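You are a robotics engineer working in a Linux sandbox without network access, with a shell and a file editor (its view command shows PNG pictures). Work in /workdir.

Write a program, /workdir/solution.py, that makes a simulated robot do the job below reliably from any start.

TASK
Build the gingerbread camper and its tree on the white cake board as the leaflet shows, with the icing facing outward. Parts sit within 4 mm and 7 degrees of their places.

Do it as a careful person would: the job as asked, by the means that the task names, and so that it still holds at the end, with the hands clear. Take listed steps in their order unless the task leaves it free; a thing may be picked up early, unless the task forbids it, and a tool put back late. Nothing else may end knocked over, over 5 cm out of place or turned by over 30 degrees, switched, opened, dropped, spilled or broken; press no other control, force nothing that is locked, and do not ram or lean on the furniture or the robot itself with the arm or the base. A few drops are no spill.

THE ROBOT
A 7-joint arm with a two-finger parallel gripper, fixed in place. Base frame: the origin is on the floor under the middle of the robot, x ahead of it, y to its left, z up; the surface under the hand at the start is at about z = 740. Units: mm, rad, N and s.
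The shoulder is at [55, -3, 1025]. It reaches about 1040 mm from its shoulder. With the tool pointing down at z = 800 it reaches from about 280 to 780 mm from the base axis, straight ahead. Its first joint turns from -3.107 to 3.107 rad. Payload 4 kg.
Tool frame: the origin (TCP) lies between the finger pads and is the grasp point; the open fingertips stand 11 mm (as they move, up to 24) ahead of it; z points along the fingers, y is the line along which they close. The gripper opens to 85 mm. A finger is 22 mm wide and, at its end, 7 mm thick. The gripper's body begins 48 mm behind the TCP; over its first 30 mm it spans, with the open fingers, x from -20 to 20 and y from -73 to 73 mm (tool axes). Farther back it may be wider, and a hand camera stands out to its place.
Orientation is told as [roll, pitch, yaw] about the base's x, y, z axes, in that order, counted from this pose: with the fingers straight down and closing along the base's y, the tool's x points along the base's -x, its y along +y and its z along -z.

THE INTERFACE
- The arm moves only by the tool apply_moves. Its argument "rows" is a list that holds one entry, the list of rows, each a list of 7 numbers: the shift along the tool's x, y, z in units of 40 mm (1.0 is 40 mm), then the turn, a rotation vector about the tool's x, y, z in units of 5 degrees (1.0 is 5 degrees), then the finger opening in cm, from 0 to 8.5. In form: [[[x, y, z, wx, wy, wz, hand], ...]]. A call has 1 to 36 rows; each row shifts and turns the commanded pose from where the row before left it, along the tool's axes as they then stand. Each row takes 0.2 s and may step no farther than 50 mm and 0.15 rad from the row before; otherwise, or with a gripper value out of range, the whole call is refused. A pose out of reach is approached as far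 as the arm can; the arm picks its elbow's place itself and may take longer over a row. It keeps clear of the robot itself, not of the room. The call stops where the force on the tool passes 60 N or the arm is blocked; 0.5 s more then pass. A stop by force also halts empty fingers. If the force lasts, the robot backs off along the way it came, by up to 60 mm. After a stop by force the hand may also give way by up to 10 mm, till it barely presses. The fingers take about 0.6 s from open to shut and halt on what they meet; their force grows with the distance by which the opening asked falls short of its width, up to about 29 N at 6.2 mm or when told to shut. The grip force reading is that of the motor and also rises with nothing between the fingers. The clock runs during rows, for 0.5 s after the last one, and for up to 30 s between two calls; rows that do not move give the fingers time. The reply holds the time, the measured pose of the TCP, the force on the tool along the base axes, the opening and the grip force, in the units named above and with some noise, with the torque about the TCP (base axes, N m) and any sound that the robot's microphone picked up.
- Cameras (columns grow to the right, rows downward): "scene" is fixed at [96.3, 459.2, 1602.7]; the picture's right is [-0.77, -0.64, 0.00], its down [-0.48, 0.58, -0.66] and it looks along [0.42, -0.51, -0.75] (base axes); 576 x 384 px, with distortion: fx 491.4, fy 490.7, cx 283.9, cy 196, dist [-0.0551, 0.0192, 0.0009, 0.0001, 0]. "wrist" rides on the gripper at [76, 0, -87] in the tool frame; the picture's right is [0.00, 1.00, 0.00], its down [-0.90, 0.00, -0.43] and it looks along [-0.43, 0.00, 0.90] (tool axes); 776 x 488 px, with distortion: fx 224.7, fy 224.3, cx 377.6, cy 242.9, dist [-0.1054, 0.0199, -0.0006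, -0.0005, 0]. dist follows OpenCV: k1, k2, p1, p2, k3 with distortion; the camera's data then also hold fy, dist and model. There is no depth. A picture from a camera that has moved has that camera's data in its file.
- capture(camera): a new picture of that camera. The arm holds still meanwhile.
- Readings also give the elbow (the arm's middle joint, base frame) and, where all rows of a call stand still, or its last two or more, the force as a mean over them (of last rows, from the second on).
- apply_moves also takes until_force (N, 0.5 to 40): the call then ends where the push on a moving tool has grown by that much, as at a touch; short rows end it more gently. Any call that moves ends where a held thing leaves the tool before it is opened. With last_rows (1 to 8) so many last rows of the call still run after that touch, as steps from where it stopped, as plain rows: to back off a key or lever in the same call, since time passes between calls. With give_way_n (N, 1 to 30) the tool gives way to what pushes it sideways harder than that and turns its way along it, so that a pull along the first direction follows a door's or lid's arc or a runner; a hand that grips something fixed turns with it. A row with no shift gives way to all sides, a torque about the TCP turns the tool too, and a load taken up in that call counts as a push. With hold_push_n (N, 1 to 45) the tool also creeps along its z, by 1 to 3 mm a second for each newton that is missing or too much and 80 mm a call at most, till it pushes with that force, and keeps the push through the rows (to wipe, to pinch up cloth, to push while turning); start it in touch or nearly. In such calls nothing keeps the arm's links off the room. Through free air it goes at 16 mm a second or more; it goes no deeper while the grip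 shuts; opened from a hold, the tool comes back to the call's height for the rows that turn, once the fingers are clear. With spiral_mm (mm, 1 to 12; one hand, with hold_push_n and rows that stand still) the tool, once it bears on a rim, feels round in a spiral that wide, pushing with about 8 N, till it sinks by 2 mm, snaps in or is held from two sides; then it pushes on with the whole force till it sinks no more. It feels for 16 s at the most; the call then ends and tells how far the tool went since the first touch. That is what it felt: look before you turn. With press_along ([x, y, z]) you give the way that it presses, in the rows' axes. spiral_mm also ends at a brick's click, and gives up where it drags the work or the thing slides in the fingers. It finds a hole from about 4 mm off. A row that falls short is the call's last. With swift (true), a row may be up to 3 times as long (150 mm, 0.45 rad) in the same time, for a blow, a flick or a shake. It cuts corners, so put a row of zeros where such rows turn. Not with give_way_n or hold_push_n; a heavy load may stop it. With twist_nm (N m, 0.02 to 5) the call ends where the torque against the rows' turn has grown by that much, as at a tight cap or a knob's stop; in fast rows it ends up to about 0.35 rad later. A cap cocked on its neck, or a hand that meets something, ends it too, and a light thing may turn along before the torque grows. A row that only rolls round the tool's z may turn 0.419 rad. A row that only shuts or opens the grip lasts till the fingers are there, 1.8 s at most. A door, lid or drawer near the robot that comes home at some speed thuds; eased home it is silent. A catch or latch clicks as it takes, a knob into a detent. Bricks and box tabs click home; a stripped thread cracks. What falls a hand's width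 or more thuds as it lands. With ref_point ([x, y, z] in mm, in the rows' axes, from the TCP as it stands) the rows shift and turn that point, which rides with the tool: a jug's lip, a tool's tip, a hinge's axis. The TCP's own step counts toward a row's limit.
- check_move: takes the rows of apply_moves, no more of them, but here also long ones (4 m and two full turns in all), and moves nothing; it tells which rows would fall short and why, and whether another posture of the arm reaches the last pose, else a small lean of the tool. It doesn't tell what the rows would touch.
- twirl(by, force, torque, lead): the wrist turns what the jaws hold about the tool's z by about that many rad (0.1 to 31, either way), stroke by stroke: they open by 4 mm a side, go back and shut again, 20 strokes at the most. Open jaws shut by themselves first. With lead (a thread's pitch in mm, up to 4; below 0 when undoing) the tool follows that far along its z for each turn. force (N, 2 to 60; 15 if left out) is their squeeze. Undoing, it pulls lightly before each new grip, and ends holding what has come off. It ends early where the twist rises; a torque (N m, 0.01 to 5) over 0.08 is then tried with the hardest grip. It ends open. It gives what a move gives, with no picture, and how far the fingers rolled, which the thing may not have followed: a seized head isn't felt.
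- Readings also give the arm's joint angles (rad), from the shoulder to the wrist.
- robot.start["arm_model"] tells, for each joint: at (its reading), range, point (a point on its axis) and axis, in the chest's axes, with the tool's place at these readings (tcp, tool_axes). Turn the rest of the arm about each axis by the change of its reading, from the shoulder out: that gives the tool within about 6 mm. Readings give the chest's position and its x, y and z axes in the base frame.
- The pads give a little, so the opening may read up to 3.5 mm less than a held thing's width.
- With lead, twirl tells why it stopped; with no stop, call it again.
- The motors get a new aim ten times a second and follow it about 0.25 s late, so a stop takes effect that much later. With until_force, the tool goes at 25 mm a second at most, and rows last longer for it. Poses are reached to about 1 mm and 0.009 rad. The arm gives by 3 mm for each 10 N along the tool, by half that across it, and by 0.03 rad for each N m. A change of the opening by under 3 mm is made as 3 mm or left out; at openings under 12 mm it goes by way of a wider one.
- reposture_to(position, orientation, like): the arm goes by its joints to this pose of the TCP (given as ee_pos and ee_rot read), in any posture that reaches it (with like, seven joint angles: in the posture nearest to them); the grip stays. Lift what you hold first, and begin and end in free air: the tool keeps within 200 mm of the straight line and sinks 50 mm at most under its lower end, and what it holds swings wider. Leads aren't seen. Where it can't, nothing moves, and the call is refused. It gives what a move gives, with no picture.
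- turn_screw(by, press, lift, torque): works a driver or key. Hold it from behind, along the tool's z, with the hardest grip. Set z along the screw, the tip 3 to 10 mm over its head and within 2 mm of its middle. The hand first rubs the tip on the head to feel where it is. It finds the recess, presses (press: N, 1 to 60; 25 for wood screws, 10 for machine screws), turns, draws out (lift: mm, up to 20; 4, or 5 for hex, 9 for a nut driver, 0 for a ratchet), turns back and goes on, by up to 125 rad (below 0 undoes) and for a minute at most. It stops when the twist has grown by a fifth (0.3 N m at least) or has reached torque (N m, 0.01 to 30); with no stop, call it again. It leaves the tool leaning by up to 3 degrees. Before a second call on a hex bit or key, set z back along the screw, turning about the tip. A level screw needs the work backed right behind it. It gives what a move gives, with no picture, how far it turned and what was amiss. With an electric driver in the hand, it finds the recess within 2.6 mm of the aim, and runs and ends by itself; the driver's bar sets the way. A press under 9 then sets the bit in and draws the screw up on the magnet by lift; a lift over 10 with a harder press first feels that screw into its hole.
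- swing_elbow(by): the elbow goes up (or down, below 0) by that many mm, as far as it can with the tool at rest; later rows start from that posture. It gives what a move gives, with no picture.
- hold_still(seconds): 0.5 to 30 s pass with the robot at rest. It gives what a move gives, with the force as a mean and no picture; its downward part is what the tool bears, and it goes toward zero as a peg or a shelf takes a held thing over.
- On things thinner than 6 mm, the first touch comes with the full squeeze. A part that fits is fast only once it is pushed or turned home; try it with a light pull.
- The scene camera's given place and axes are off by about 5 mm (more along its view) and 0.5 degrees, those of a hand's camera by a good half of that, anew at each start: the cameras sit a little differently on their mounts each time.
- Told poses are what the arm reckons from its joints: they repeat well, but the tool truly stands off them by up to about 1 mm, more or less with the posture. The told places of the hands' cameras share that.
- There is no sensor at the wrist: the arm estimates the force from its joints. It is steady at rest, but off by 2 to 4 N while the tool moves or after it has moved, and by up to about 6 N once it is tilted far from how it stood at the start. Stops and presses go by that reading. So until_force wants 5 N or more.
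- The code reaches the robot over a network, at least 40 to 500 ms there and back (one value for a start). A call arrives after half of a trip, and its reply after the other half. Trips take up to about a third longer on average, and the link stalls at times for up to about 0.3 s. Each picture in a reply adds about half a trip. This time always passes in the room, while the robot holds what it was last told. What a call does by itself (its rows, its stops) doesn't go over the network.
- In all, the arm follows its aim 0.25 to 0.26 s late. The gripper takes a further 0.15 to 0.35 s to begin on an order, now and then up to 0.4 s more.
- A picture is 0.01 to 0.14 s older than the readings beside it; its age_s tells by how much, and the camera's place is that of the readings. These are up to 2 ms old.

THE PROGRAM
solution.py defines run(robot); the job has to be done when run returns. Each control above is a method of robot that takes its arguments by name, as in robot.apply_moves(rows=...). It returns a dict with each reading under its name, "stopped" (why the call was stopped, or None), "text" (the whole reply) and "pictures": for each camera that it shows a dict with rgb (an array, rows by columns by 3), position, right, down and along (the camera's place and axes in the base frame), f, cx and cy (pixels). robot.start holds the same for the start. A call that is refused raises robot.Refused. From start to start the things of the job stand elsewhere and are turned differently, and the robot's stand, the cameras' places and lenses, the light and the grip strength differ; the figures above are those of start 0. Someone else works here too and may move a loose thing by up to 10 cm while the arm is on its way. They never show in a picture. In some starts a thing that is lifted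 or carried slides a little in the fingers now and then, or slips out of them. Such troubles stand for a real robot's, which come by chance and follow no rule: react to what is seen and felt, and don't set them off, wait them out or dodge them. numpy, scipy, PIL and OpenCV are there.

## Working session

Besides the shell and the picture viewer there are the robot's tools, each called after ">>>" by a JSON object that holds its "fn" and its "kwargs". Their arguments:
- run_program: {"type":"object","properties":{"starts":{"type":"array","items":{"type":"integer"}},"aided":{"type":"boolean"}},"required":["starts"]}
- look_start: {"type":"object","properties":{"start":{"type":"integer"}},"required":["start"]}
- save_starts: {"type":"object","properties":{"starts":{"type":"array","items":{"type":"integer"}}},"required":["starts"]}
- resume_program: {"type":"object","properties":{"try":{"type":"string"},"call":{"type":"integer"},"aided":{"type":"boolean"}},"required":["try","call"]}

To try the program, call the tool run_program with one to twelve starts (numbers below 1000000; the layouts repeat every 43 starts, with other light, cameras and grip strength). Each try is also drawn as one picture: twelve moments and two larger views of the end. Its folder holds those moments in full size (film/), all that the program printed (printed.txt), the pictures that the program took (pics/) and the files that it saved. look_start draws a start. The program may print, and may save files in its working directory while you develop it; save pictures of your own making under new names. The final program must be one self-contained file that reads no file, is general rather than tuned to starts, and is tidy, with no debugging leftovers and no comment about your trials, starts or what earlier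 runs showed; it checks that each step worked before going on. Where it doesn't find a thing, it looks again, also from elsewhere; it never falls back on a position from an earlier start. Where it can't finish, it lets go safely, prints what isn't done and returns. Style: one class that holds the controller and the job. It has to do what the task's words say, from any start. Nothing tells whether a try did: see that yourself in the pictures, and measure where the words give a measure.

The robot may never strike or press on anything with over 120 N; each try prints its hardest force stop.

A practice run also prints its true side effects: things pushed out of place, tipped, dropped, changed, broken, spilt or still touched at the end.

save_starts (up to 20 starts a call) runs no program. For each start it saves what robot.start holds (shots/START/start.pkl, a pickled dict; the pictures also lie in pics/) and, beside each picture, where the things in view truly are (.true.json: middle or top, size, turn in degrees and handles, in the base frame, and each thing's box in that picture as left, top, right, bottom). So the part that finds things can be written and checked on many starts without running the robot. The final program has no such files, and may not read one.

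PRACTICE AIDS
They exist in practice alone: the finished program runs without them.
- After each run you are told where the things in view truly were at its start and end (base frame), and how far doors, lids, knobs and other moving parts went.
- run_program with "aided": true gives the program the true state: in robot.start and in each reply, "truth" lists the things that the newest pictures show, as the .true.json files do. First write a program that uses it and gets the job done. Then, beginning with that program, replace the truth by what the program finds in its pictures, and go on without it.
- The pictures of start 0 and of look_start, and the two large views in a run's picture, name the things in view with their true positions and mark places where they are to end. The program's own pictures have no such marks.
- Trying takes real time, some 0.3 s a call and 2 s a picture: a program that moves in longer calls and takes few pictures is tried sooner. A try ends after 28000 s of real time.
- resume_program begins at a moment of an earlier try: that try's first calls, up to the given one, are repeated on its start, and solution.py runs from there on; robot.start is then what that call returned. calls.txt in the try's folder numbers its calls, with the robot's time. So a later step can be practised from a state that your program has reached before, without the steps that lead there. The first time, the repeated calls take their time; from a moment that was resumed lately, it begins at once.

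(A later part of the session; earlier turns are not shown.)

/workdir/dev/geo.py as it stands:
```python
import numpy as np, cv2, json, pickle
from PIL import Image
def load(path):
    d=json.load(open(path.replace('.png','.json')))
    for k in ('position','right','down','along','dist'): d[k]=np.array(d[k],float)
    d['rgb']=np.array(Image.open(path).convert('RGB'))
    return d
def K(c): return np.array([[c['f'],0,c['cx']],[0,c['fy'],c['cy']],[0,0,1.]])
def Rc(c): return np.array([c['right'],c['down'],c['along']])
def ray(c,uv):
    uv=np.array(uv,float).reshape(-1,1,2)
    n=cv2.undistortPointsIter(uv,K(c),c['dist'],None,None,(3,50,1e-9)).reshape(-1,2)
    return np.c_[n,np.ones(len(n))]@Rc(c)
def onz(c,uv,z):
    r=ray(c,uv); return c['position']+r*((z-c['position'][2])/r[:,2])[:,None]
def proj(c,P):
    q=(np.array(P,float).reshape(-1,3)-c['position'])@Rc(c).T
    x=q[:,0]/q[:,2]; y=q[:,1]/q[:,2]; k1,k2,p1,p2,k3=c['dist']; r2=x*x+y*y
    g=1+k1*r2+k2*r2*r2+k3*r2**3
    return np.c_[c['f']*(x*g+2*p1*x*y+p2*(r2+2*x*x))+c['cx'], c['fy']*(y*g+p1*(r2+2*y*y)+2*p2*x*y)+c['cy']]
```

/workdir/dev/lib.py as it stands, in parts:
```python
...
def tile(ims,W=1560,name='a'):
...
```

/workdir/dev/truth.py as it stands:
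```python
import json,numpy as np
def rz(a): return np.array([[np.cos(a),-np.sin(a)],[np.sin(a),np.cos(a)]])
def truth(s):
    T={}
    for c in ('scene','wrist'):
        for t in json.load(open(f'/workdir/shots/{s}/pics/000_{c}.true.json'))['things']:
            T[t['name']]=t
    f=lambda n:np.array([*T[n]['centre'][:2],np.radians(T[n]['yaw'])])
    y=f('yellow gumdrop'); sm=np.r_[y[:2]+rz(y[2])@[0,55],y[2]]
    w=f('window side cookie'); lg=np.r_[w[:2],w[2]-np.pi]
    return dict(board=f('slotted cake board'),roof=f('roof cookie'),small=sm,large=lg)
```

```bash
cd /workdir; cat src/c_job.py; cat dev/mk.sh dev/lib.py
```

```text
BOARD, LARGE, SMALL, ROOF, HAND = "cake board", "large holder", "small holder", "roof", "hand"
CLEAR_LEVEL = TABLE + 152.0
WORK_AREA = [np.array([x, y]) for x in (100.0, 600.0) for y in (-750.0, -250.0, 250.0)]
LEVEL_TOOL = np.diag([-1.0, 1.0, -1.0])
NOMINAL_MOUNT = pose(76, 0, -87, pitch=-25.5) @ pose(yaw=90)

# The leaflet's steps in their order: name, shape, where it waits, where it goes, the turns
# about the upright that leave it as good, its width in the grip and the fingertips' height on it.
STEPS = [
    ("first wheel", "wheel", (SMALL, pose(-46, -10, 8.5)), (BOARD, pose(-59, 52.5, 8.5, 180)), (0, 180), 11, 0),
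    ("second wheel", "wheel", (SMALL, pose(46, -10, 8.5)), (BOARD, pose(-59, -52.5, 8.5)), (0, 180), 11, 0),
    ("rear wall", "end wall", (LARGE, pose(48, 75)), (BOARD, pose(-99, 0, 0, -90)), (0,), 7, 43),
    ("front wall", "end wall", (LARGE, pose(-48, 75)), (BOARD, pose(25, 0, 0, 90)), (0,), 7, 43),
    ("window side", "window side", (LARGE, pose(yaw=180)), (BOARD, pose(-37, 37, 0, 180)), (0,), 7, 59),
    ("door side", "door side", (LARGE, pose(0, -75)), (BOARD, pose(-37, -37)), (0,), 7, 59),
    (ROOF, "roof", (None, None), (BOARD, pose(-37, 0, 82)), (0,), 26, 9.5),
    *[(f"{colour} gumdrop", f"{colour} gumdrop", (SMALL, pose(x, -55)), (ROOF, pose(*RINGS[colour], 7)),
       tuple(range(0, 360, 30)), 18, 6.5) for colour, x in (("yellow", 0), ("green", -55), ("red", 55))],
    ("forked tree", "forked tree", (SMALL, pose(-46, 45)), (BOARD, pose(93, 0)), (0, 180), 7, 42),
    ("pointed tree", "pointed tree", (SMALL, pose(46, 45, -13)), (BOARD, pose(93, 0, 0, 90)), (0, 180), 7, 74),
]


def hand_boxes(opening):
    """Boxes (low and high corners, with y taken without its sign) that hold the hand, camera and wrist."""
    inner, tip = opening / 2, fingertip(opening)
    boxes = [((-11, inner, tip - 38), (11, inner + 8, tip)), ((-14, inner, tip - 45), (14, inner + 24, tip - 30)),
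             ((-38, 0, tip - 125), (38, 45, tip - 75)), ((-47, 0, -340), (47, 47, tip - 125)),
             ((30, 0, -125), (103, 25, -70)), ((0, 0, -180), (88, 48, -130))]
    for back, part in ((45, 0.0), (55, 0.25), (65, 0.5), (75, 0.75), (85, 1.0)):
        width = (1 - part) * (inner + 34) + part * (66 + opening / 12)
        boxes.append(((-20, inner, tip - back - 10 - 15 * part), (20, width, tip - back)))
    return np.array(boxes, float)


def wrap(angle):
    return (angle + np.pi) % (2 * np.pi) - np.pi


class CamperBuilder:
    """Finds the kit, then fetches and seats its parts in the leaflet's order."""

    def __init__(self, robot):
        self.robot = robot
        self.reply = robot.start
        self.aim = self.tool()
        self.opening = min(85.0, float(robot.start["grip_width"]))
        self.correction = np.eye(4)
        joints = np.array(robot.start["arm_model"]["point"], float)
        self.shoulder = np.r_[joints[0, :2], joints[1, 2]] + robot.start["chest position"]
        self.arm_length = np.linalg.norm(joints[3] - joints[1]) + np.linalg.norm(joints[5] - joints[3])
        self.hand_length = np.linalg.norm(robot.start["arm_model"]["tcp"] - joints[5])
        self.things = {name: SimpleNamespace(name=name, kind=kind, shape=SHAPES[kind], host=None, seat=None)
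                       for name, kind in ((BOARD, "board"), (LARGE, LARGE), (SMALL, SMALL))}
        for name, kind, (host, seat), (goal_host, goal), turns, width, grip_level in STEPS:
            self.things[name] = SimpleNamespace(
                name=name, kind=kind, shape=SHAPES[kind], host=host, seat=seat, goal_host=goal_host,
                goal=goal, turns=turns, width=width, grip_level=grip_level, done=False)
        self.parts = [self.things[step[0]] for step in STEPS]

    # ---- moving the arm

    def tool(self):
        result = pose(*self.reply["ee_pos"])
        result[:3, :3] = Rotation.from_euler("xyz", self.reply["ee_rot"]).as_matrix() @ LEVEL_TOOL
        return result

    def stretch(self, tool):
        """How much longer than the straight arm the way from the shoulder to the wrist is."""
        return np.linalg.norm(tool[:3, 3] - self.hand_length * tool[:3, 2] - self.shoulder) - self.arm_length

    def eased(self, tool):
        """The pose, leaned outward just enough to be well within reach."""
        outward = (tool[:3, 3] - self.shoulder) * (1, 1, 0)
        lean = Rotation.from_rotvec(np.cross(outward, UP) / np.linalg.norm(outward), degrees=True).as_matrix()
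        tool = tool.copy()
        for _ in range(60):
            if self.stretch(tool) < -12:
                break
            tool[:3, :3] = lean @ tool[:3, :3]
        return tool

    def polar(self, tool):
        """Radius, bearing, height, the camera side's heading from the outward way, and the lean."""
        offset = tool[:3, 3] - self.shoulder
        bearing = np.arctan2(offset[1], offset[0])
        axis = np.cross(-UP, tool[:3, 2])
        lean = axis * np.arccos(np.clip(-tool[2, 2], -1, 1)) / (np.linalg.norm(axis) + 1e-12)
        level = Rotation.from_rotvec(-lean).as_matrix() @ tool[:3, :3]
        heading = wrap(np.arctan2(level[1, 0], level[0, 0]) - bearing)
        lean = Rotation.from_euler("z", -bearing).apply(lean)
        return np.array([np.hypot(*offset[:2]), bearing, tool[2, 3], heading, *lean[:2]])

    def from_polar(self, values):
        radius, bearing, height, heading, *lean = values
        return (pose(*self.shoulder[:2], height, np.degrees(bearing))
                @ nudge([radius, 0, 0, *np.degrees(lean), 0]) @ pose(yaw=np.degrees(heading), roll=180))

    def follow(self, path, **options):
        """Sends a path of near poses as rows; tells why it stopped early, if it did."""
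        for first in range(0, len(path), 36):
            rows, travelled = [], 0.0
            for target in path[first:first + 36]:
                step = difference(self.aim, target)
                rows.append([*(step[:3] / 40).tolist(), *(step[3:] / 5).tolist(), self.opening / 10])
                travelled += np.linalg.norm(step[:3])
                self.aim = target
            self.reply = self.robot.apply_moves(rows=[rows], **options)
            lag = difference(self.aim, self.tool())
            if self.reply["stopped"]:
                print("   stopped:", self.reply["stopped"], lag.round(1), self.reply["wrist_force"])  #DBG
                self.aim = self.tool()
                return self.reply["stopped"]
            if np.linalg.norm(lag[:3]) > 2.5: print("   lag", lag.round(1), self.reply["text"])  #DBG
            if travelled > 40:
                self.aim = self.aim @ nudge(0.6 * lag)
        return None

    def straight(self, start, target, stride, turn=6.0):
        step = difference(start, target)
        count = max(1, int(np.ceil(max(np.linalg.norm(step[:3]) / stride, np.linalg.norm(step[3:]) / turn))))
        return [start @ nudge(step * k / count) for k in range(1, count + 1)]

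    def line(self, target, stride=25.0, **options):
        return self.follow(self.straight(self.aim, target, stride), **options)

    def settle(self, target):
        """Brings the measured pose onto the target."""
        for _ in range(3):
            error = difference(self.tool(), target)
            if np.linalg.norm(error[:3]) < 0.45 and np.linalg.norm(error[3:]) < 0.3:
                break
            wanted = self.aim @ nudge(0.8 * error)
            self.line(wanted, 4.0)
            self.aim = self.aim @ nudge(0.5 * difference(self.aim, target))

    def clear_height(self):
        """The TCP height at which the hand and what it holds pass over everything."""
        hang = fingertip(0)
        for thing in self.riders(HAND):
            hang = max(hang, -(moved(thing.seat, thing.shape.corners) @ self.aim[2, :3]).min())
        return CLEAR_LEVEL + hang

    def travel(self, target):
        """Up, round the robot above everything, and down; the wrist never turns through its stop."""
        here, there = self.polar(self.aim), self.polar(target)
        here[3] += 2 * np.pi * np.round((self.reply["joint angles"][6] - here[3]) / (2 * np.pi))
        height = self.clear_height()
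        stops = [here, there]
        if np.linalg.norm(target[:2, 3] - self.aim[:2, 3]) > 12 or abs(here[3] - there[3]) > 0.1:
            stops[1:1] = [np.r_[stop[:2], max(stop[2], height), stop[3:]] for stop in (here, there)]
            if abs(here[1] - there[1]) > 0.35 and here[0] + there[0] > 1200:
                stops.insert(2, np.r_[600, (stops[1][1:] + stops[2][1:]) / 2])
        path = [self.aim]
        for first, last in zip(stops, stops[1:]):
            span = np.abs(last - first) / (30, 30 / max(first[0], last[0]), 30, 0.12, 0.08, 0.08)
            count = int(np.ceil(max(np.linalg.norm(span[:3]), span[3] + abs(last[1] - first[1]) / 0.12, *span[4:])))
            for values in np.linspace(first, last, count + 1)[1:]:
                path += self.straight(path[-1], self.eased(self.from_polar(values)), 40.0, 8.0)
        stopped = self.follow(path[1:] or path)
        if not stopped and abs(self.reply["joint angles"][2]) > 0.9:
            self.reply = self.robot.swing_elbow(by=200)
        return stopped

    def set_fingers(self, opening):
        self.opening = opening
        self.follow([self.aim] * 3)

    # ---- what is where

    def where(self, name, tool=None):
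        if name == HAND:
            return self.tool() if tool is None else tool
        thing = self.things[name]
        if thing.host is None:
            return thing.seat
        host = self.where(thing.host, tool)
        return None if host is None else host @ thing.seat

    def riders(self, name):
        direct = [thing for thing in self.things.values() if thing.host == name]
        return direct + [rider for thing in direct for rider in self.riders(thing.name)]

    def known(self):
        return [thing for thing in self.things.values() if self.where(thing.name) is not None]

    def clearance(self, tool, opening, spared):
        """The least gap between the hand at this pose and the kit, but for the spared things."""
        points = np.vstack([moved(self.where(thing.name), thing.shape.points[::3])
                            for thing in self.known() if thing.name not in spared])
        points = moved(np.linalg.inv(tool), points[points[:, 2] > tool[2, 3] - 12])
        points[:, 1] = np.abs(points[:, 1])
        return min(np.linalg.norm(np.maximum(np.maximum(low - points, points - high), 0), axis=1).min(initial=99)
                   for low, high in hand_boxes(opening))

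    # ---- seeing

    def look(self):
        picture = self.robot.capture(camera="wrist")["pictures"]["wrist"]
        view = make_view(picture, self.correction)
        view.tool = self.tool()
        view.hand = (make_shape(hand_faces(self.reply["grip_width"])), view.told @ np.linalg.inv(NOMINAL_MOUNT))
        self.dump(view, picture)  #DBG
        return view

    def dump(self, view, picture):  #DBG
        import pickle, sys  #DBG
        self.count = getattr(self, "count", 0) + 1  #DBG
        state = {n: (t.host, t.seat) for n, t in self.things.items()}  #DBG
        view.number = self.count  #DBG
        picture = {**picture, "rgb": cv2.imencode(".png", picture["rgb"])[1]}  #DBG
        pickle.dump(dict(picture=picture, reply={k: v for k, v in self.reply.items() if k != "pictures"}, state=state, correction=self.correction, by=sys._getframe(2).f_code.co_name), open(f"v{self.count:03d}.pkl", "wb"))  #DBG

    def refit(self, views, name, freedom, spread, reaches, alone=False):
        """Fits a thing, with what rides on it, along some of its six freedoms; nothing is changed."""
        known = self.known()
        group = [name] + [rider.name for rider in self.riders(name)]
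        chosen = [k for k, thing in enumerate(known) if thing.name in (group[:1] if alone else group)]
        start = self.things[name].seat

        def seat_for(values):
            step = np.zeros(6)
            step[freedom] = values
            return start @ nudge(step)

        def arrange(values, view):
            self.things[name].seat = seat_for(values)
            bodies = [(thing.shape, self.where(thing.name, view.tool)) for thing in known]
            self.things[name].seat = start
            return view.camera, bodies

        fit = fit_edges(views, arrange, chosen, spread, reaches)
        fit.seat = seat_for(fit.values)
        fit.colour, fit.area = agreement(views[-1], arrange(fit.values, views[-1])[1], chosen)
        print(f"   v{getattr(views[-1], 'number', 0)} fit {name}: {fit.values.round(2)} +-{fit.doubt.round(2)} share {fit.share:.2f} n {fit.count} colour {fit.colour:.2f} area {fit.area}")  #DBG
        return fit

    def search(self, view, name, centres, radius):
        """The best pose for a thing on the table around these centres, and how well it fits."""
        level = TABLE if name == ROOF else TABLE + BASE_HEIGHT
        thing = self.things[name]
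        bodies = [(thing.shape, np.eye(4))] + [(rider.shape, rider.seat) for rider in self.things.values()
                                               if rider.host == name]
        found = [item for centre in centres for item in sweep(view, bodies, level, centre, radius)]
        best, best_merit = None, 0.0
        for _, guess in sorted(found, key=lambda item: -item[0])[:8]:
            def arrange(values, view, guess=guess):
                frame = guess @ pose(values[0], values[1], 0, values[2])
                return view.camera, [(shape, frame @ seat) for shape, seat in bodies]

            fit = fit_edges([view], arrange, range(len(bodies)), [20, 20, 10], [8, 5, 3, 2] if view.hand else [5, 3, 2])
            arranged = arrange(fit.values, view)[1]
            merit = fit.share * agreement(view, arranged, range(len(bodies)))[0] * min(1.0, fit.count / 150)
            if merit > best_merit:
                best, best_merit = arranged[0][1], merit
        print(f"   search {name}: {None if best is None else difference(np.eye(4), best).round(1)} merit {best_merit:.2f}")  #DBG
        return best, best_merit

    def view_pose(self, spot, height, heading):
        """A tool pose that has the camera this high over the table, nearly above the spot."""
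        bearing = np.arctan2(*(spot[:2] - self.shoulder[:2])[::-1])
        tool = pose(*spot[:2], TABLE + height, np.degrees(bearing) + heading, roll=180) @ pose(-60, 0, 87)
        for _ in range(3):
            leaned = self.eased(tool)
            camera = moved(leaned, [60, 0, -87])
            tool[:2, 3] += 0.5 * (spot[:2] - camera[:2]) * (np.linalg.norm(tool[:2, 3] - self.shoulder[:2]) < 740)
        return self.eased(tool)

    def find(self, name, hint=None):
        """Finds a thing that stands on the table: near the hint, by the scene camera, then all over."""
        def spots():
            if hint is not None:
                yield hint[:2], 300, 90
            guess, merit = self.search(make_view(self.robot.capture(camera="scene")["pictures"]["scene"]),
                                       name, WORK_AREA, 260)
            if merit > 0.2:
                yield guess[:2, 3], 300, -90
                yield guess[:2, 3], 380, 90
            for bearing in np.radians([-45, -75, -15, 15, -100]):
                yield self.shoulder[:2] + 560 * np.array([np.cos(bearing), np.sin(bearing)]), 420, 90

        self.things[name].seat = None
        for spot, height, heading in spots():
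            for _ in range(2):
                self.travel(self.view_pose(spot, height, heading))
                guess, merit = self.search(self.look(), name, [spot], 0.7 * height)
                if merit < 0.3:
                    break
                if merit > 0.42 and np.linalg.norm(guess[:2, 3] - spot) < 110:
                    self.things[name].host, self.things[name].seat = None, guess
                    return
                spot, height = guess[:2, 3], 300
        raise RuntimeError(f"the {name} was not found")

    def track(self, view, name):
        """Updates where a thing stands from a picture; false if it does not show near its known place."""
        fit = self.refit([view], name, [0, 1, 5], [10, 10, 5], [8, 5, 3, 2])
        if fit.share < 0.55 or fit.colour < 0.45 or fit.count < 80:
            return False
        self.things[name].seat = fit.seat
        return True

    def calibrate(self):
        """Finds the wrist camera's true place on its mount from views of the board at several turns."""
        board = self.things[BOARD]
        views = []
        for along, height, heading in ((0, 270, 135), (-50, 240, 60), (40, 240, -10), (-40, 240, -75), (20, 260, -140)):
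            self.travel(self.view_pose(moved(board.seat, [along, 0, 0]), height, heading))
            views.append(self.look())

        def arrange(values, view):
            return view.told @ nudge(values[:6]), [(board.shape, board.seat @ pose(*values[6:8], 0, values[8]))]

        fit = fit_edges(views, arrange, [0], [4, 4, 5, 0.5, 0.5, 0.5, 15, 15, 5], [16, 12, 8, 5, 3, 2, 2])
        print("calibration", fit.values.round(2), fit.doubt.round(2), fit.share)  #DBG
        if fit.share < 0.9:
            return False
        self.correction, board.seat = nudge(fit.values[:6]), arrange(fit.values, views[0])[1][0][1]
        return True

    # ---- the job

    def grasp_pose(self, part, heading, pitch):
        """The tool's pose on a part, with the camera's side raised by the pitch."""
        dip = 11 * np.sin(np.radians(pitch))
        tips = pose(yaw=heading) @ pose(dip * (part.kind == "roof"), 0, part.grip_level + dip * (part.kind != "wheel"))
        return tips @ pose(pitch=-pitch, roll=180) @ pose(z=-fingertip(part.width))

    def awkwardness(self, part, tool, rise):
        """A cost for working on the part with the tool at this pose and up to rise above it."""
        stretch = max(self.stretch(tool), self.stretch(shifted(tool, rise * UP)))
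        gap = self.clearance(tool, part.width + 14, [part.name])
        turn = abs(self.polar(tool)[3])
        return (max(0, stretch + 16) * 0.5 + max(0, stretch + 5) * 20 + max(0, 6 - gap) * 3 + 30 * (gap < 1)
                + 0.2 * turn + 40 * max(0, turn - 2.5))

    def plan(self, part, goals):
        """The cheapest way to take the part to one of the goals: cost, grasp, sideways lean and goal."""
        start = self.where(part.name)
        headings = {"roof": (0, 180, 90, 270)}.get(part.kind, part.turns if len(part.turns) > 2 else (0, 180))
        pitches = (0, 10, 20, 30, 38, 46, 54) if part.kind == "roof" else (0, 10, 20, 30) if len(headings) == 2 else (0,)
        options = []
        for heading in headings:
            for pitch in pitches:
                grasp = self.grasp_pose(part, heading, pitch)
                taking = min((self.awkwardness(part, start @ grasp @ pose(roll=lean), 18) + 1.5 * abs(lean), lean)
                             for lean in (0, -2, 2, -4, 4))
                putting = min((self.awkwardness(part, goal @ grasp, 25), k) for k, goal in enumerate(goals))
                cost = taking[0] + putting[0] + pitch / 8 + (part.kind == "roof" and heading % 180 != 0)
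                options.append((cost, grasp, taking[1], putting[1], heading, pitch))
        best = min(options, key=lambda option: option[0])
        print(f"   plan {part.name}: cost {best[0]:.1f} heading {best[4]} pitch {best[5]} lean {best[2]} goal {best[3]} stretch {self.stretch(start @ best[1]):.0f} {self.stretch(goals[best[3]] @ best[1]):.0f}")  #DBG
        return best[:4]

    def ground_of(self, name):
        """The thing on the table that carries this one."""
        while self.things[name].host is not None:
            name = self.things[name].host
        return name

    def pick(self, part, grasp, lean):
        ground = self.ground_of(part.name)
        self.opening = part.width + (6 if part.kind == "roof" else 0) + 14
        rise = part.shape.corners[:, 2].max() - part.grip_level + 22
        hover = self.eased(shifted(self.where(part.name) @ grasp, rise * UP))
        self.travel(hover)
        view = self.look()
        if not self.track(view, ground):
            self.find(ground, self.where(ground)[:2, 3])
            return False
        if part.name != ground:
            self.refit([view], part.name, [0, 1], [1, 1], [3, 2])
        target = self.where(part.name) @ grasp @ pose(roll=lean)
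        if np.linalg.norm(target[:2, 3] - hover[:2, 3]) > 12:
            return False
        self.line(shifted(target, 18 * UP), 6.0, until_force=10)
        self.line(target, 4.0, until_force=10)
        self.settle(target)
        self.set_fingers(0.0)
        print("   closed", self.reply["grip_width"], self.reply["finger_force"], self.reply["wrist_force"], difference(target, self.tool()).round(2))  #DBG
        part.host, part.seat = HAND, np.linalg.inv(grasp)
        self.refit([self.look()], part.name, [0, 1, 2, 3, 4, 5], [3, 0.5, 3, 0.5, 4, 0.5], [6, 4, 3, 2])
        self.line(shifted(self.aim, 18 * UP), 3.0)
        print("   lifted", self.reply["grip_width"], self.reply["finger_force"], self.reply["wrist_force"])  #DBG
        self.refit([self.look()], part.name, [0, 1, 2, 3, 4, 5], [3, 0.5, 3, 0.5, 4, 0.5], [6, 4, 3, 2])
        return True

    def place(self, part, host, goal):
        ground = self.ground_of(host)
        entry = {"wheel": 13, "roof": 9, "pointed tree": 72}.get(part.kind, 4 if "gumdrop" in part.kind else 12)
        for rise in (max(entry + 25, 90 if "side" in part.kind else 0), entry + 4):
            target = self.where(host) @ goal @ np.linalg.inv(part.seat)
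            self.travel(shifted(target, rise * UP))
            view = self.look()
            self.track(view, ground)
            if host != ground:
                self.track(view, host)
            self.refit([view], part.name, [0, 1, 2, 3, 4, 5], [3, 0.5, 3, 0.5, 4, 0.5], [6, 4, 3, 2])
        target = self.where(host) @ goal @ np.linalg.inv(part.seat)
        self.settle(shifted(target, (entry + 3) * UP))
        self.line(shifted(target, -1.5 * UP), 1.0, until_force=9)
        print("   seated", (self.tool()[:3, 3] - target[:3, 3]).round(2), self.reply["wrist_force"], self.reply["grip_width"])  #DBG
        self.set_fingers(part.width + 14 + (6 if part.kind == "roof" else 0))
        part.host, part.seat = host, goal
        rise = part.shape.corners[:, 2].max() - part.grip_level + 22
        self.line(self.eased(shifted(target, rise * UP)), 8.0)
        self.refit([self.look()], part.name, [0, 1, 2, 3, 4, 5], [3, 3, 3, 3, 3, 3], [6, 4, 3, 2])

    def install(self, part):
        for _ in range(5):
            goals = [part.goal @ pose(yaw=turn) for turn in part.turns]
            cost, grasp, lean, choice = self.plan(part, [self.where(part.goal_host) @ goal for goal in goals])
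            host = part.goal_host
            if part.kind == "roof" and cost > 5 and part.host is None:
                host, goals = LARGE, [pose(yaw=turn) for turn in range(0, 360, 20)]
                cost, grasp, lean, choice = self.plan(part, [self.where(host) @ goal for goal in goals])
            if self.pick(part, grasp, lean):
                self.place(part, host, goals[choice])
                if host == part.goal_host:
                    part.done = True
                    return

    def build(self):
        scene = make_view(self.robot.start["pictures"]["scene"])
        hints = {name: self.search(scene, name, WORK_AREA, 260) for name in (BOARD, LARGE, SMALL, ROOF)}
        for name, (guess, merit) in hints.items():
            self.find(name, guess[:2, 3] if merit > 0.2 else None)
            if name == BOARD:
                self.calibrate()
        for part in self.parts:
            print("STEP", part.name, self.reply["t"])  #DBG
            self.install(part)
        self.travel(self.view_pose(self.where(BOARD)[:2, 3], 330, 90))
        self.look()  #DBG


def run(robot):
    CamperBuilder(robot).build()
#!/bin/bash
cd /workdir
if [ "$1" = final ]; then cat src/a_models.py src/b_vision.py src/c_job.py | grep -v '#DBG' | cat -s > /tmp/s.py; python3 - <<'P'
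import re
s=''.join(l for f in ('a_models','b_vision','c_job') for l in open(f'/workdir/src/{f}.py') if '#DBG' not in l)
s=re.sub(r'\n\n\n+(    )',r'\n\n\1',s); s=re.sub(r'\n\n\n\n+','\n\n\n',s)
open('/workdir/solution.py','w').write(s)
P
else cat src/a_models.py src/b_vision.py src/c_job.py > solution.py; fi
python3 -m py_compile solution.py && wc -l solution.py
import sys,glob,os
sys.path.insert(0,'/workdir/dev')
import json,pickle
from PIL import Image
for f in sorted(glob.glob('/workdir/src/[a-z]_*.py')): exec(compile(open(f).read(),f,'exec'))
from geo import load
from truth import truth
def overlay(view,bodies,fitted=None,s=2,crop=None):
    d=render(view,bodies); im=cv2.resize((255*(view.image.clip(0,255)/255)**.7).astype(np.uint8),None,fx=s,fy=s,interpolation=cv2.INTER_CUBIC)
    h=cv2.resize((d.colour[d.label]==COLOUR_INDEX['hand']).astype(np.uint8),None,fx=s,fy=s,interpolation=cv2.INTER_NEAREST)
    im[(cv2.dilate(h,np.ones((3,3)))>h)]=(255,0,255)
    for n in (range(len(bodies)) if fitted is None else fitted):
        e=visible_edges(view,d,n,*bodies[n])
        if not len(e.points): continue
        px=project(view,moved(bodies[n][1],e.points))[0]; off,ok=find_edges(view,px,e,3)
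        for p,o,k in zip(px,off,ok):
            q=np.round((p+.5)*s-.5).astype(int); im[q[1]:q[1]+2,q[0]:q[0]+2]=(0,255,255) if k and abs(o)<1.2 else (255,0,0)
    if crop: im=im[crop[1]*s:crop[3]*s,crop[0]*s:crop[2]*s]
    return im
def tile(ims,W=1560,name='a'):
    rows=[];cur=[];w=0
    for im in ims:
        if w+im.shape[1]>W and cur: rows.append(cur);cur=[];w=0
        cur.append(im);w+=im.shape[1]
    rows.append(cur)
    H=sum(max(i.shape[0] for i in r) for r in rows); out=np.zeros((H,max(sum(i.shape[1] for i in r) for r in rows),3),np.uint8);y=0
    for r in rows:
        x=0
        for i in r: out[y:y+i.shape[0],x:x+i.shape[1]]=i;x+=i.shape[1]
        y+=max(i.shape[0] for i in r)
    Image.fromarray(out).save(f'/workdir/tmp/{name}.png')
MOUNT=pose(76,0,-87)@pose(pitch=-25.5)@pose(yaw=90)
def tposes(s):
    t=truth(s); return {k:pose(v[0],v[1],740 if k=='roof' else 762,np.degrees(v[2])) for k,v in t.items()}
def kit(P):
    L,S=P['large'],P['small']
    return [(SHAPES[n],f) for n,f in [('board',P['board']),('roof',P['roof']),('large holder',L),('door side',L@pose(0,-75)),('window side',L@pose(yaw=180)),('end wall',L@pose(48,75)),('end wall',L@pose(-48,75)),
      ('small holder',S),('wheel',S@pose(46,-10,9)),('wheel',S@pose(-46,-10,9)),('forked tree',S@pose(-46,45)),('pointed tree',S@pose(46,45,-13)),('red gumdrop',S@pose(55,-55)),('yellow gumdrop',S@pose(0,-55)),('green gumdrop',S@pose(-55,-55))]]
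```

```bash
cd /workdir; grep -n -E "^STEP|closed|lifted|seated|stopped|plan|sound|crack|snap" runs/005_start0/printed.txt; head -c 3000 runs/005_start0/calls.txt
```

```text
10:STEP first wheel 54.0
11:   plan first wheel: cost 17.9 heading 0 pitch 0 lean 4 goal 1 stretch -256 -342
14:   closed 12.2 29.1 [-0.3, -0.7, -0.4] [-0.08 -0.23  0.34  0.07 -0.15  0.3 ]
16:   lifted 12.2 28.9 [-1.4, -1.2, -1.1]
22:   seated [-0.36 -0.1  -2.32] [-0.6, 1.2, -1.8] 12.2
24:STEP second wheel 88.5
25:   plan second wheel: cost 9.9 heading 0 pitch 30 lean 4 goal 0 stretch -312 -520
28:   closed 12.8 28.9 [-0.3, 0.6, -2.4] [-0.7  -0.42 -0.47 -0.14  0.05  0.36]
30:   lifted 12.8 28.8 [-0.4, -0.2, -0.7]
113:   seated [ 8.52 -3.85 31.28] [-0.1, -2.9, -2.6] 12.8
140:STEP rear wall 127.1
141:   plan rear wall: cost 0.6 heading 180 pitch 0 lean 0 goal 0 stretch -139 -378
168:   closed 0.0 23.6 [-0.7, -0.9, -0.3] [ 0.12  0.04  0.17  0.11 -0.23 -0.42]
170:   lifted 0.0 23.3 [0.7, -0.9, 0.0]
176:   seated [-0.07  0.07 -1.67] [0.2, -1.4, -0.4] 0.0
178:STEP front wall 163.8
179:   plan front wall: cost 0.6 heading 180 pitch 0 lean 0 goal 0 stretch -129 -260
182:   closed 6.7 28.9 [0.4, 0.5, -0.3] [ 0.56  0.09  0.37  0.06 -0.23 -0.22]
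184:   lifted 6.7 28.5 [-0.4, -0.1, -1.1]
190:   seated [-0.21  0.17 -0.47] [-1.3, -0.9, 4.3] 6.7
192:STEP window side 201.8
193:   plan window side: cost 0.4 heading 180 pitch 0 lean 0 goal 0 stretch -205 -311
196:   closed 6.7 29.1 [0.5, -1.0, -1.2] [-0.06 -0.14  0.17 -0.23  0.11 -0.04]
198:   lifted 6.7 29.2 [-0.4, -0.5, -2.6]
204:   seated [-0.56  0.63 -0.37] [-0.6, -0.5, 1.4] 6.7
206:STEP door side 233.1
207:   plan door side: cost 0.3 heading 0 pitch 0 lean 0 goal 0 stretch -278 -315
210:   closed 7.0 28.8 [1.5, -1.5, -1.3] [ 0.49 -0.04  0.97 -0.11  0.11  0.16]
212:   lifted 6.7 28.8 [0.3, -1.3, -3.6]
218:   stopped: stopped in row 10: the force on the tool changed by as much as was asked; the commanded pose now lies on the row's line, as far along as the tool got [ -0.   -2.2 -12.7   0.4  -0.2   0.5] [1.0, 2.7, -0.2]
219:   seated [ 0.63  2.1  11.23] [1.0, 2.7, -0.2] 6.7
246:STEP roof 265.6
247:   plan roof: cost 1.5 heading 90 pitch 0 lean 0 goal 0 stretch -123 -305
249:   closed 33.9 28.6 [1.2, 0.3, -1.1] [ 0.44 -0.15 -0.27  0.23  0.11  0.01]
251:   lifted 33.9 28.9 [1.8, -0.5, -2.5]
257:   seated [0.32 0.06 0.27] [0.4, -1.6, 1.2] 33.9
259:STEP yellow gumdrop 296.6
260:   plan yellow gumdrop: cost 0.0 heading 30 pitch 0 lean 0 goal 11 stretch -250 -254
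263:   closed 0.0 22.0 [0.0, -0.4, -0.8] [-0.18 -0.28 -0.17  0.17 -0.29  0.21]
265:   lifted 0.0 21.8 [1.5, -0.2, -1.3]
273:   seated [ 0.58  0.39 -1.33] [1.3, -1.8, -0.5] 0.0
275:STEP green gumdrop 328.0
276:   plan green gumdrop: cost 0.0 heading 30 pitch 0 lean 0 goal 11 stretch -291 -257
279:   closed 14.4 29.0 [0.8, -0.6, -0.3] [ 0.11  0.37  0.83  0.29 -0.   -0.11]
281:   lifted 14.4 28.8 [0.4, -0.5, -0.8]
289:   seated [ 0.3  -0.14 -0.43] [1.4, -0.2, -0.3] 14.4
291:STEP red gumdrop 357.1
292:   plan red gumdrop: cost 0.0 heading 30 pitch 0 lean 0 goal 11 stretch -204 -348
295:   closed 12.5 28.5 [-0.9, -0.3, -0.6] [ 0.05 -0.3  -0.17  0.11  0.23 -0.05]
297:   lifted 12.5 28.6 [0.3, -0.5, -1.4]
305:   seated [-0.2  -0.   -1.43] [-0.1, 1.1, -0.4] 12.5
307:STEP forked tree 384.8
308:   plan forked tree: cost 0.2 heading 0 pitch 0 lean 0 goal 0 stretch -209 -194
311:   closed 6.7 28.7 [1.4, -0.5, 0.4] [-0.32 -0.14 -0.23  0.11 -0.11  0.03]
313:   lifted 6.7 28.7 [1.1, -0.2, -1.4]
319:   stopped: stopped in row 15: the force on the tool changed by as much as was asked; the commanded pose now lies on the row's line, as far along as the tool got [ 0.2  0.1 -8.5  0.1 -0.1 -0.5] [-0.2, 0.3, 0.4]
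320:   seated [ 0.14 -0.18  7.03] [-0.2, 0.3, 0.4] 6.7
322:STEP pointed tree 417.0
323:   plan pointed tree: cost 0.4 heading 0 pitch 0 lean 0 goal 0 stretch -142 -186
326:   closed 6.7 28.4 [0.3, -1.6, -0.3] [-0.11  0.04 -0.03 -0.11 -0.11  0.15]
328:   lifted 6.7 28.5 [0.2, -1.6, -1.3]
334:   seated [0.54 0.12 0.03] [1.1, 0.2, 2.5] 6.7
1 14.1 s apply_moves
2 15.2 s apply_moves
3 15.3 s capture
4 17.9 s apply_moves
5 20.4 s swing_elbow
6 20.5 s capture
7 23.7 s apply_moves
8 23.8 s capture
9 27.6 s apply_moves
10 27.8 s capture
11 31.3 s apply_moves
12 31.5 s capture
13 34.6 s apply_moves
14 34.8 s capture
15 42.9 s apply_moves
16 44.6 s apply_moves
17 44.8 s capture
18 50.8 s apply_moves
19 51.0 s capture
20 54.0 s apply_moves
21 54.2 s capture
22 60.5 s apply_moves
23 60.6 s capture
24 62.6 s apply_moves
25 64.3 s apply_moves
26 65.2 s apply_moves
27 66.0 s apply_moves
28 67.0 s apply_moves
29 68.7 s apply_moves
30 68.8 s capture
31 70.9 s apply_moves
32 71.1 s capture
33 76.5 s apply_moves
34 76.6 s capture
35 77.8 s apply_moves
36 78.0 s capture
37 79.1 s apply_moves
38 80.0 s apply_moves
39 80.8 s apply_moves
40 85.0 s apply_moves
41 86.7 s apply_moves
42 88.5 s apply_moves
43 88.6 s capture
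44 94.4 s apply_moves
45 94.5 s capture
46 96.5 s apply_moves
47 98.1 s apply_moves
48 99.0 s apply_moves
49 100.6 s apply_moves
50 100.7 s capture
51 103.1 s apply_moves
52 103.2 s capture
53 112.1 s apply_moves
54 113.9 s swing_elbow
55 114.0 s capture
56 116.0 s apply_moves
57 117.8 s swing_elbow
58 118.0 s capture
59 119.9 s apply_moves
60 121.1 s apply_moves
61 122.2 s apply_moves
62 123.6 s apply_moves
63 125.2 s apply_moves
64 127.1 s apply_moves
65 127.2 s capture
66 137.1 s apply_moves
67 137.2 s capture
68 139.9 s apply_moves
69 141.8 s apply_moves
70 142.6 s apply_moves
71 143.5 s apply_moves
72 145.3 s apply_moves
73 145.5 s capture
74 147.6 s apply_moves
75 147.8 s capture
76 153.3 s apply_moves
77 153.5 s capture
78 154.7 s apply_moves
79 154.8 s capture
80 156.2 s apply_moves
81 160.2 s apply_moves
82 161.8 s apply_moves
83 163.8 s apply_moves
84 164.0 s capture
85 169.2 s apply_moves
86 169.3 s capture
87 171.7 s apply_moves
88 173.4 s apply_moves
89 174.2 s apply_moves
90 175.1 s apply_moves
91 175.9 s apply_moves
92 177.6 s apply_moves
93 177.8 s capture
94 180.2 s apply_moves
95 180.3 s capture
96 188.4 s apply_moves
97 190.1 s apply_moves
98 190.2 s capture
99 191.5 s apply_moves
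100 191.6 s capture
101 192.9 s apply_moves
102 193.7 s apply_moves
103 197.8 s apply_moves
104 199.8 s apply_moves
105 201.8 s apply_moves
106 202.0 s capture
107 206.2 s apply_moves
108 206.3 s capture
109 208.7 s apply_moves
110 210.4 s apply_moves
111 212.0 s apply_moves
112 212.2 s capture
113 214.3 s apply_moves
114 214.5 s capture
115 220.5 s apply_moves
116 220.6 s capture
117 222.3 s apply_moves
118 222.4 s capture
119 223.7 s apply_moves
120 224.6 s apply_moves
121 225.4 s apply_moves
122 229.4 s apply_moves
123 231.1 s apply_moves
124 233.1 s apply_moves
125 233.3 s capture
126 238.5 s apply_moves
127 238.6 s capture
128 241.0 s apply_moves
129 242.7 s apply_moves
130 243.5 s apply_moves
131 245.2 s apply_moves
132 245.3 s capture
133 247.4 s apply_moves
134 247.6 s capture
135 254.4 s apply_moves
136 254.6 s capture
137 256.3 s apply_moves
138 256.5 s capture
139 257.7 s apply_mo
```

View /workdir/runs/005_start0/film.png

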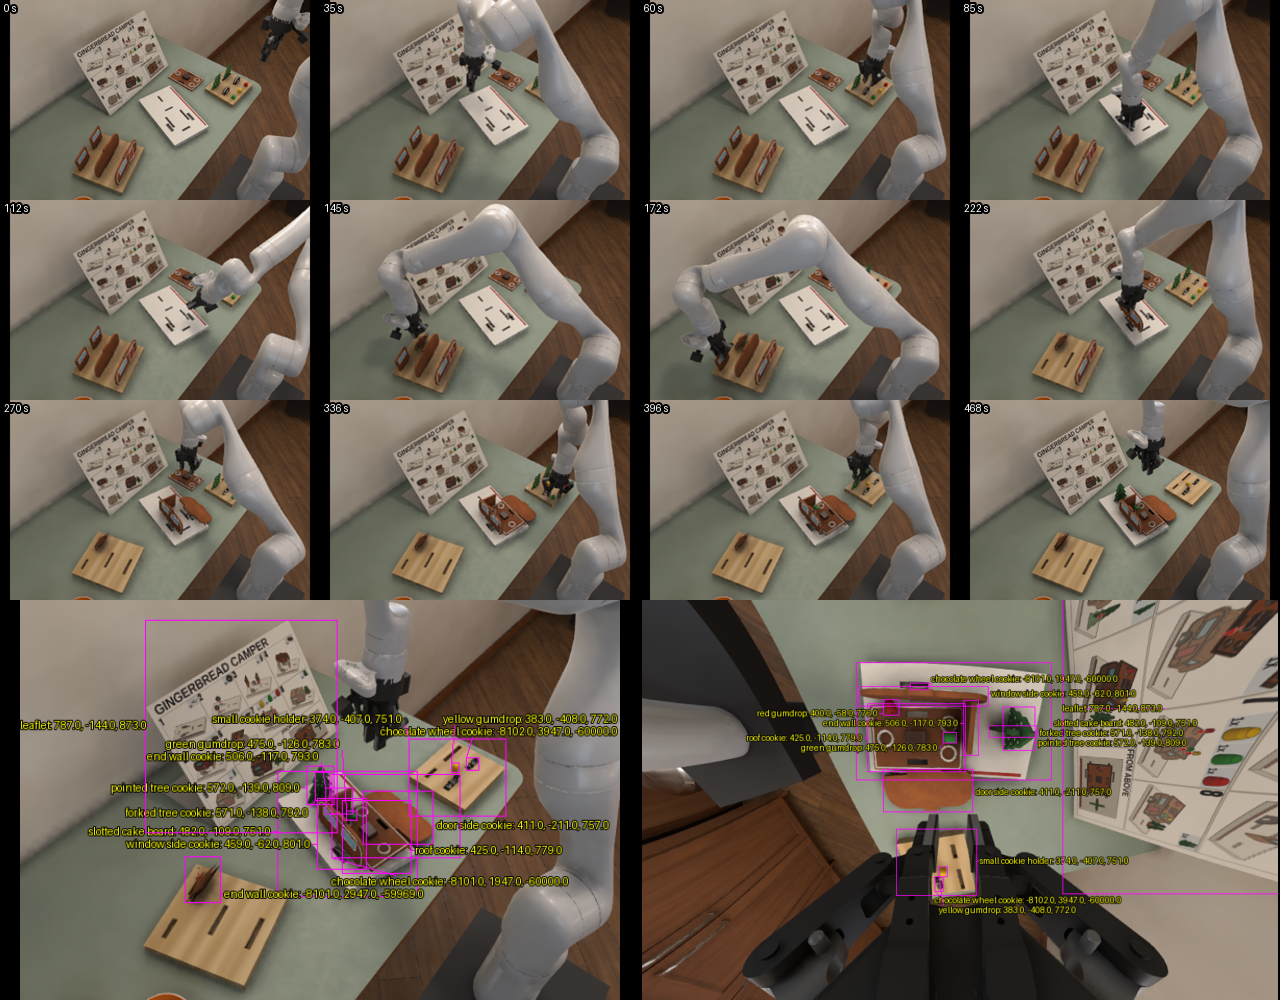

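```bash
cd /workdir; cat > dev/show.py <<'E'
import sys; sys.path.insert(0,'/workdir/dev')
from lib import *
def loadv(run,n):
    d=pickle.load(open(glob.glob(f'/workdir/runs/{run}*')[0]+f'/v{n:03d}.pkl','rb'))
    d['picture']['rgb']=cv2.imdecode(d['picture']['rgb'],1)
    return d
def raw(run,n,crop=(240,150,520,360),s=1.85):
    d=loadv(run,n); im=d['picture']['rgb']
    if crop: im=im[crop[1]:crop[3],crop[0]:crop[2]]
    im=cv2.resize((255*(im/255)**.7).astype(np.uint8),None,fx=s,fy=s,interpolation=cv2.INTER_CUBIC)
    cv2.putText(im,f"{n} {d['by']}",(4,16),0,.55,(255,255,0),1); return im
if __name__=='__main__':
    run=sys.argv[1]; full=sys.argv[2]=='f'
    ns=[int(a) for a in sys.argv[3:]]
    tile([raw(run,n,None,1) if full else raw(run,n) for n in ns])
E
python3 dev/show.py 005 c 10 11 12 14 15 16 17 18 21 22 23 24
```

```text
(no output)
```

View /workdir/tmp/a.png

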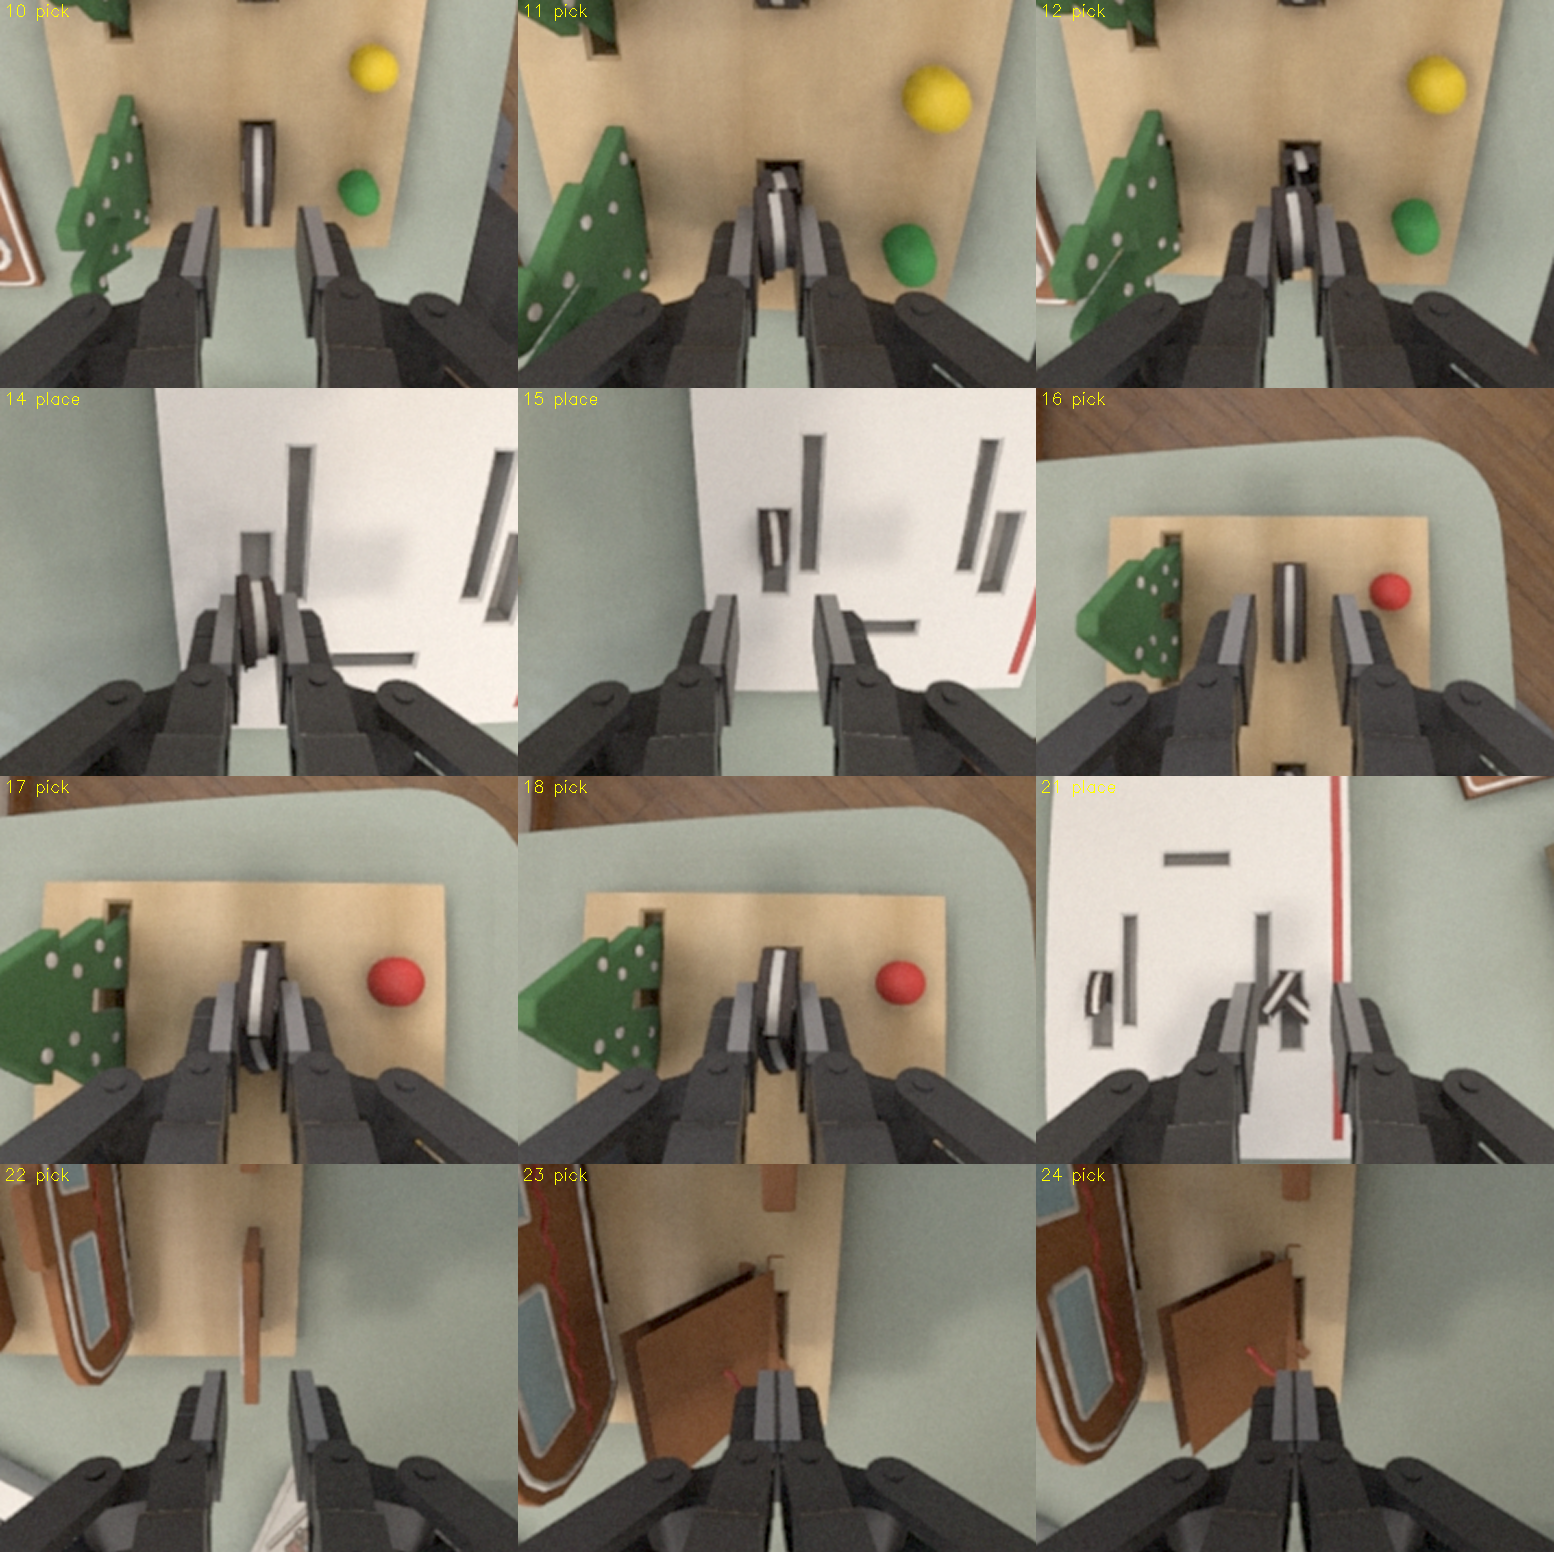

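```bash
cd /workdir; python3 - <<'E'
import sys; sys.path.insert(0,'dev')
from show import *
for n in range(10,68):
    d=loadv('005',n); t=d['reply']['text']
    extra=[l for l in t.split('\n') if not l.startswith(('t:','ee_','wrist_f','ft_t','grip_w','finger_f','joint','elbow','chest','mean f'))]
    if extra: print(n,d['by'],extra)
print(d['reply'].keys())
tile([raw('005',n,None,1) for n in (8,28,29,33,34,35)])
E
```

```text
11 pick ['heard: crash']
17 pick ['heard: crash']
19 place ['out of reach, approached as far as the arm can: row 1']
20 place ['out of reach, approached as far as the arm can: row 1']
23 pick ['heard: crash']
29 pick ['heard: crash']
35 pick ['heard: crash']
41 pick ['heard: crash']
47 pick ['heard: crash']
dict_keys(['stopped', 'text', 't', 'ee_pos', 'ee_rot', 'wrist_force', 'ft_torque', 'grip_width', 'finger_force', 'joint angles', 'elbow', "joints allow a turn about the tool's z of", 'chest position', 'chest axes'])
```

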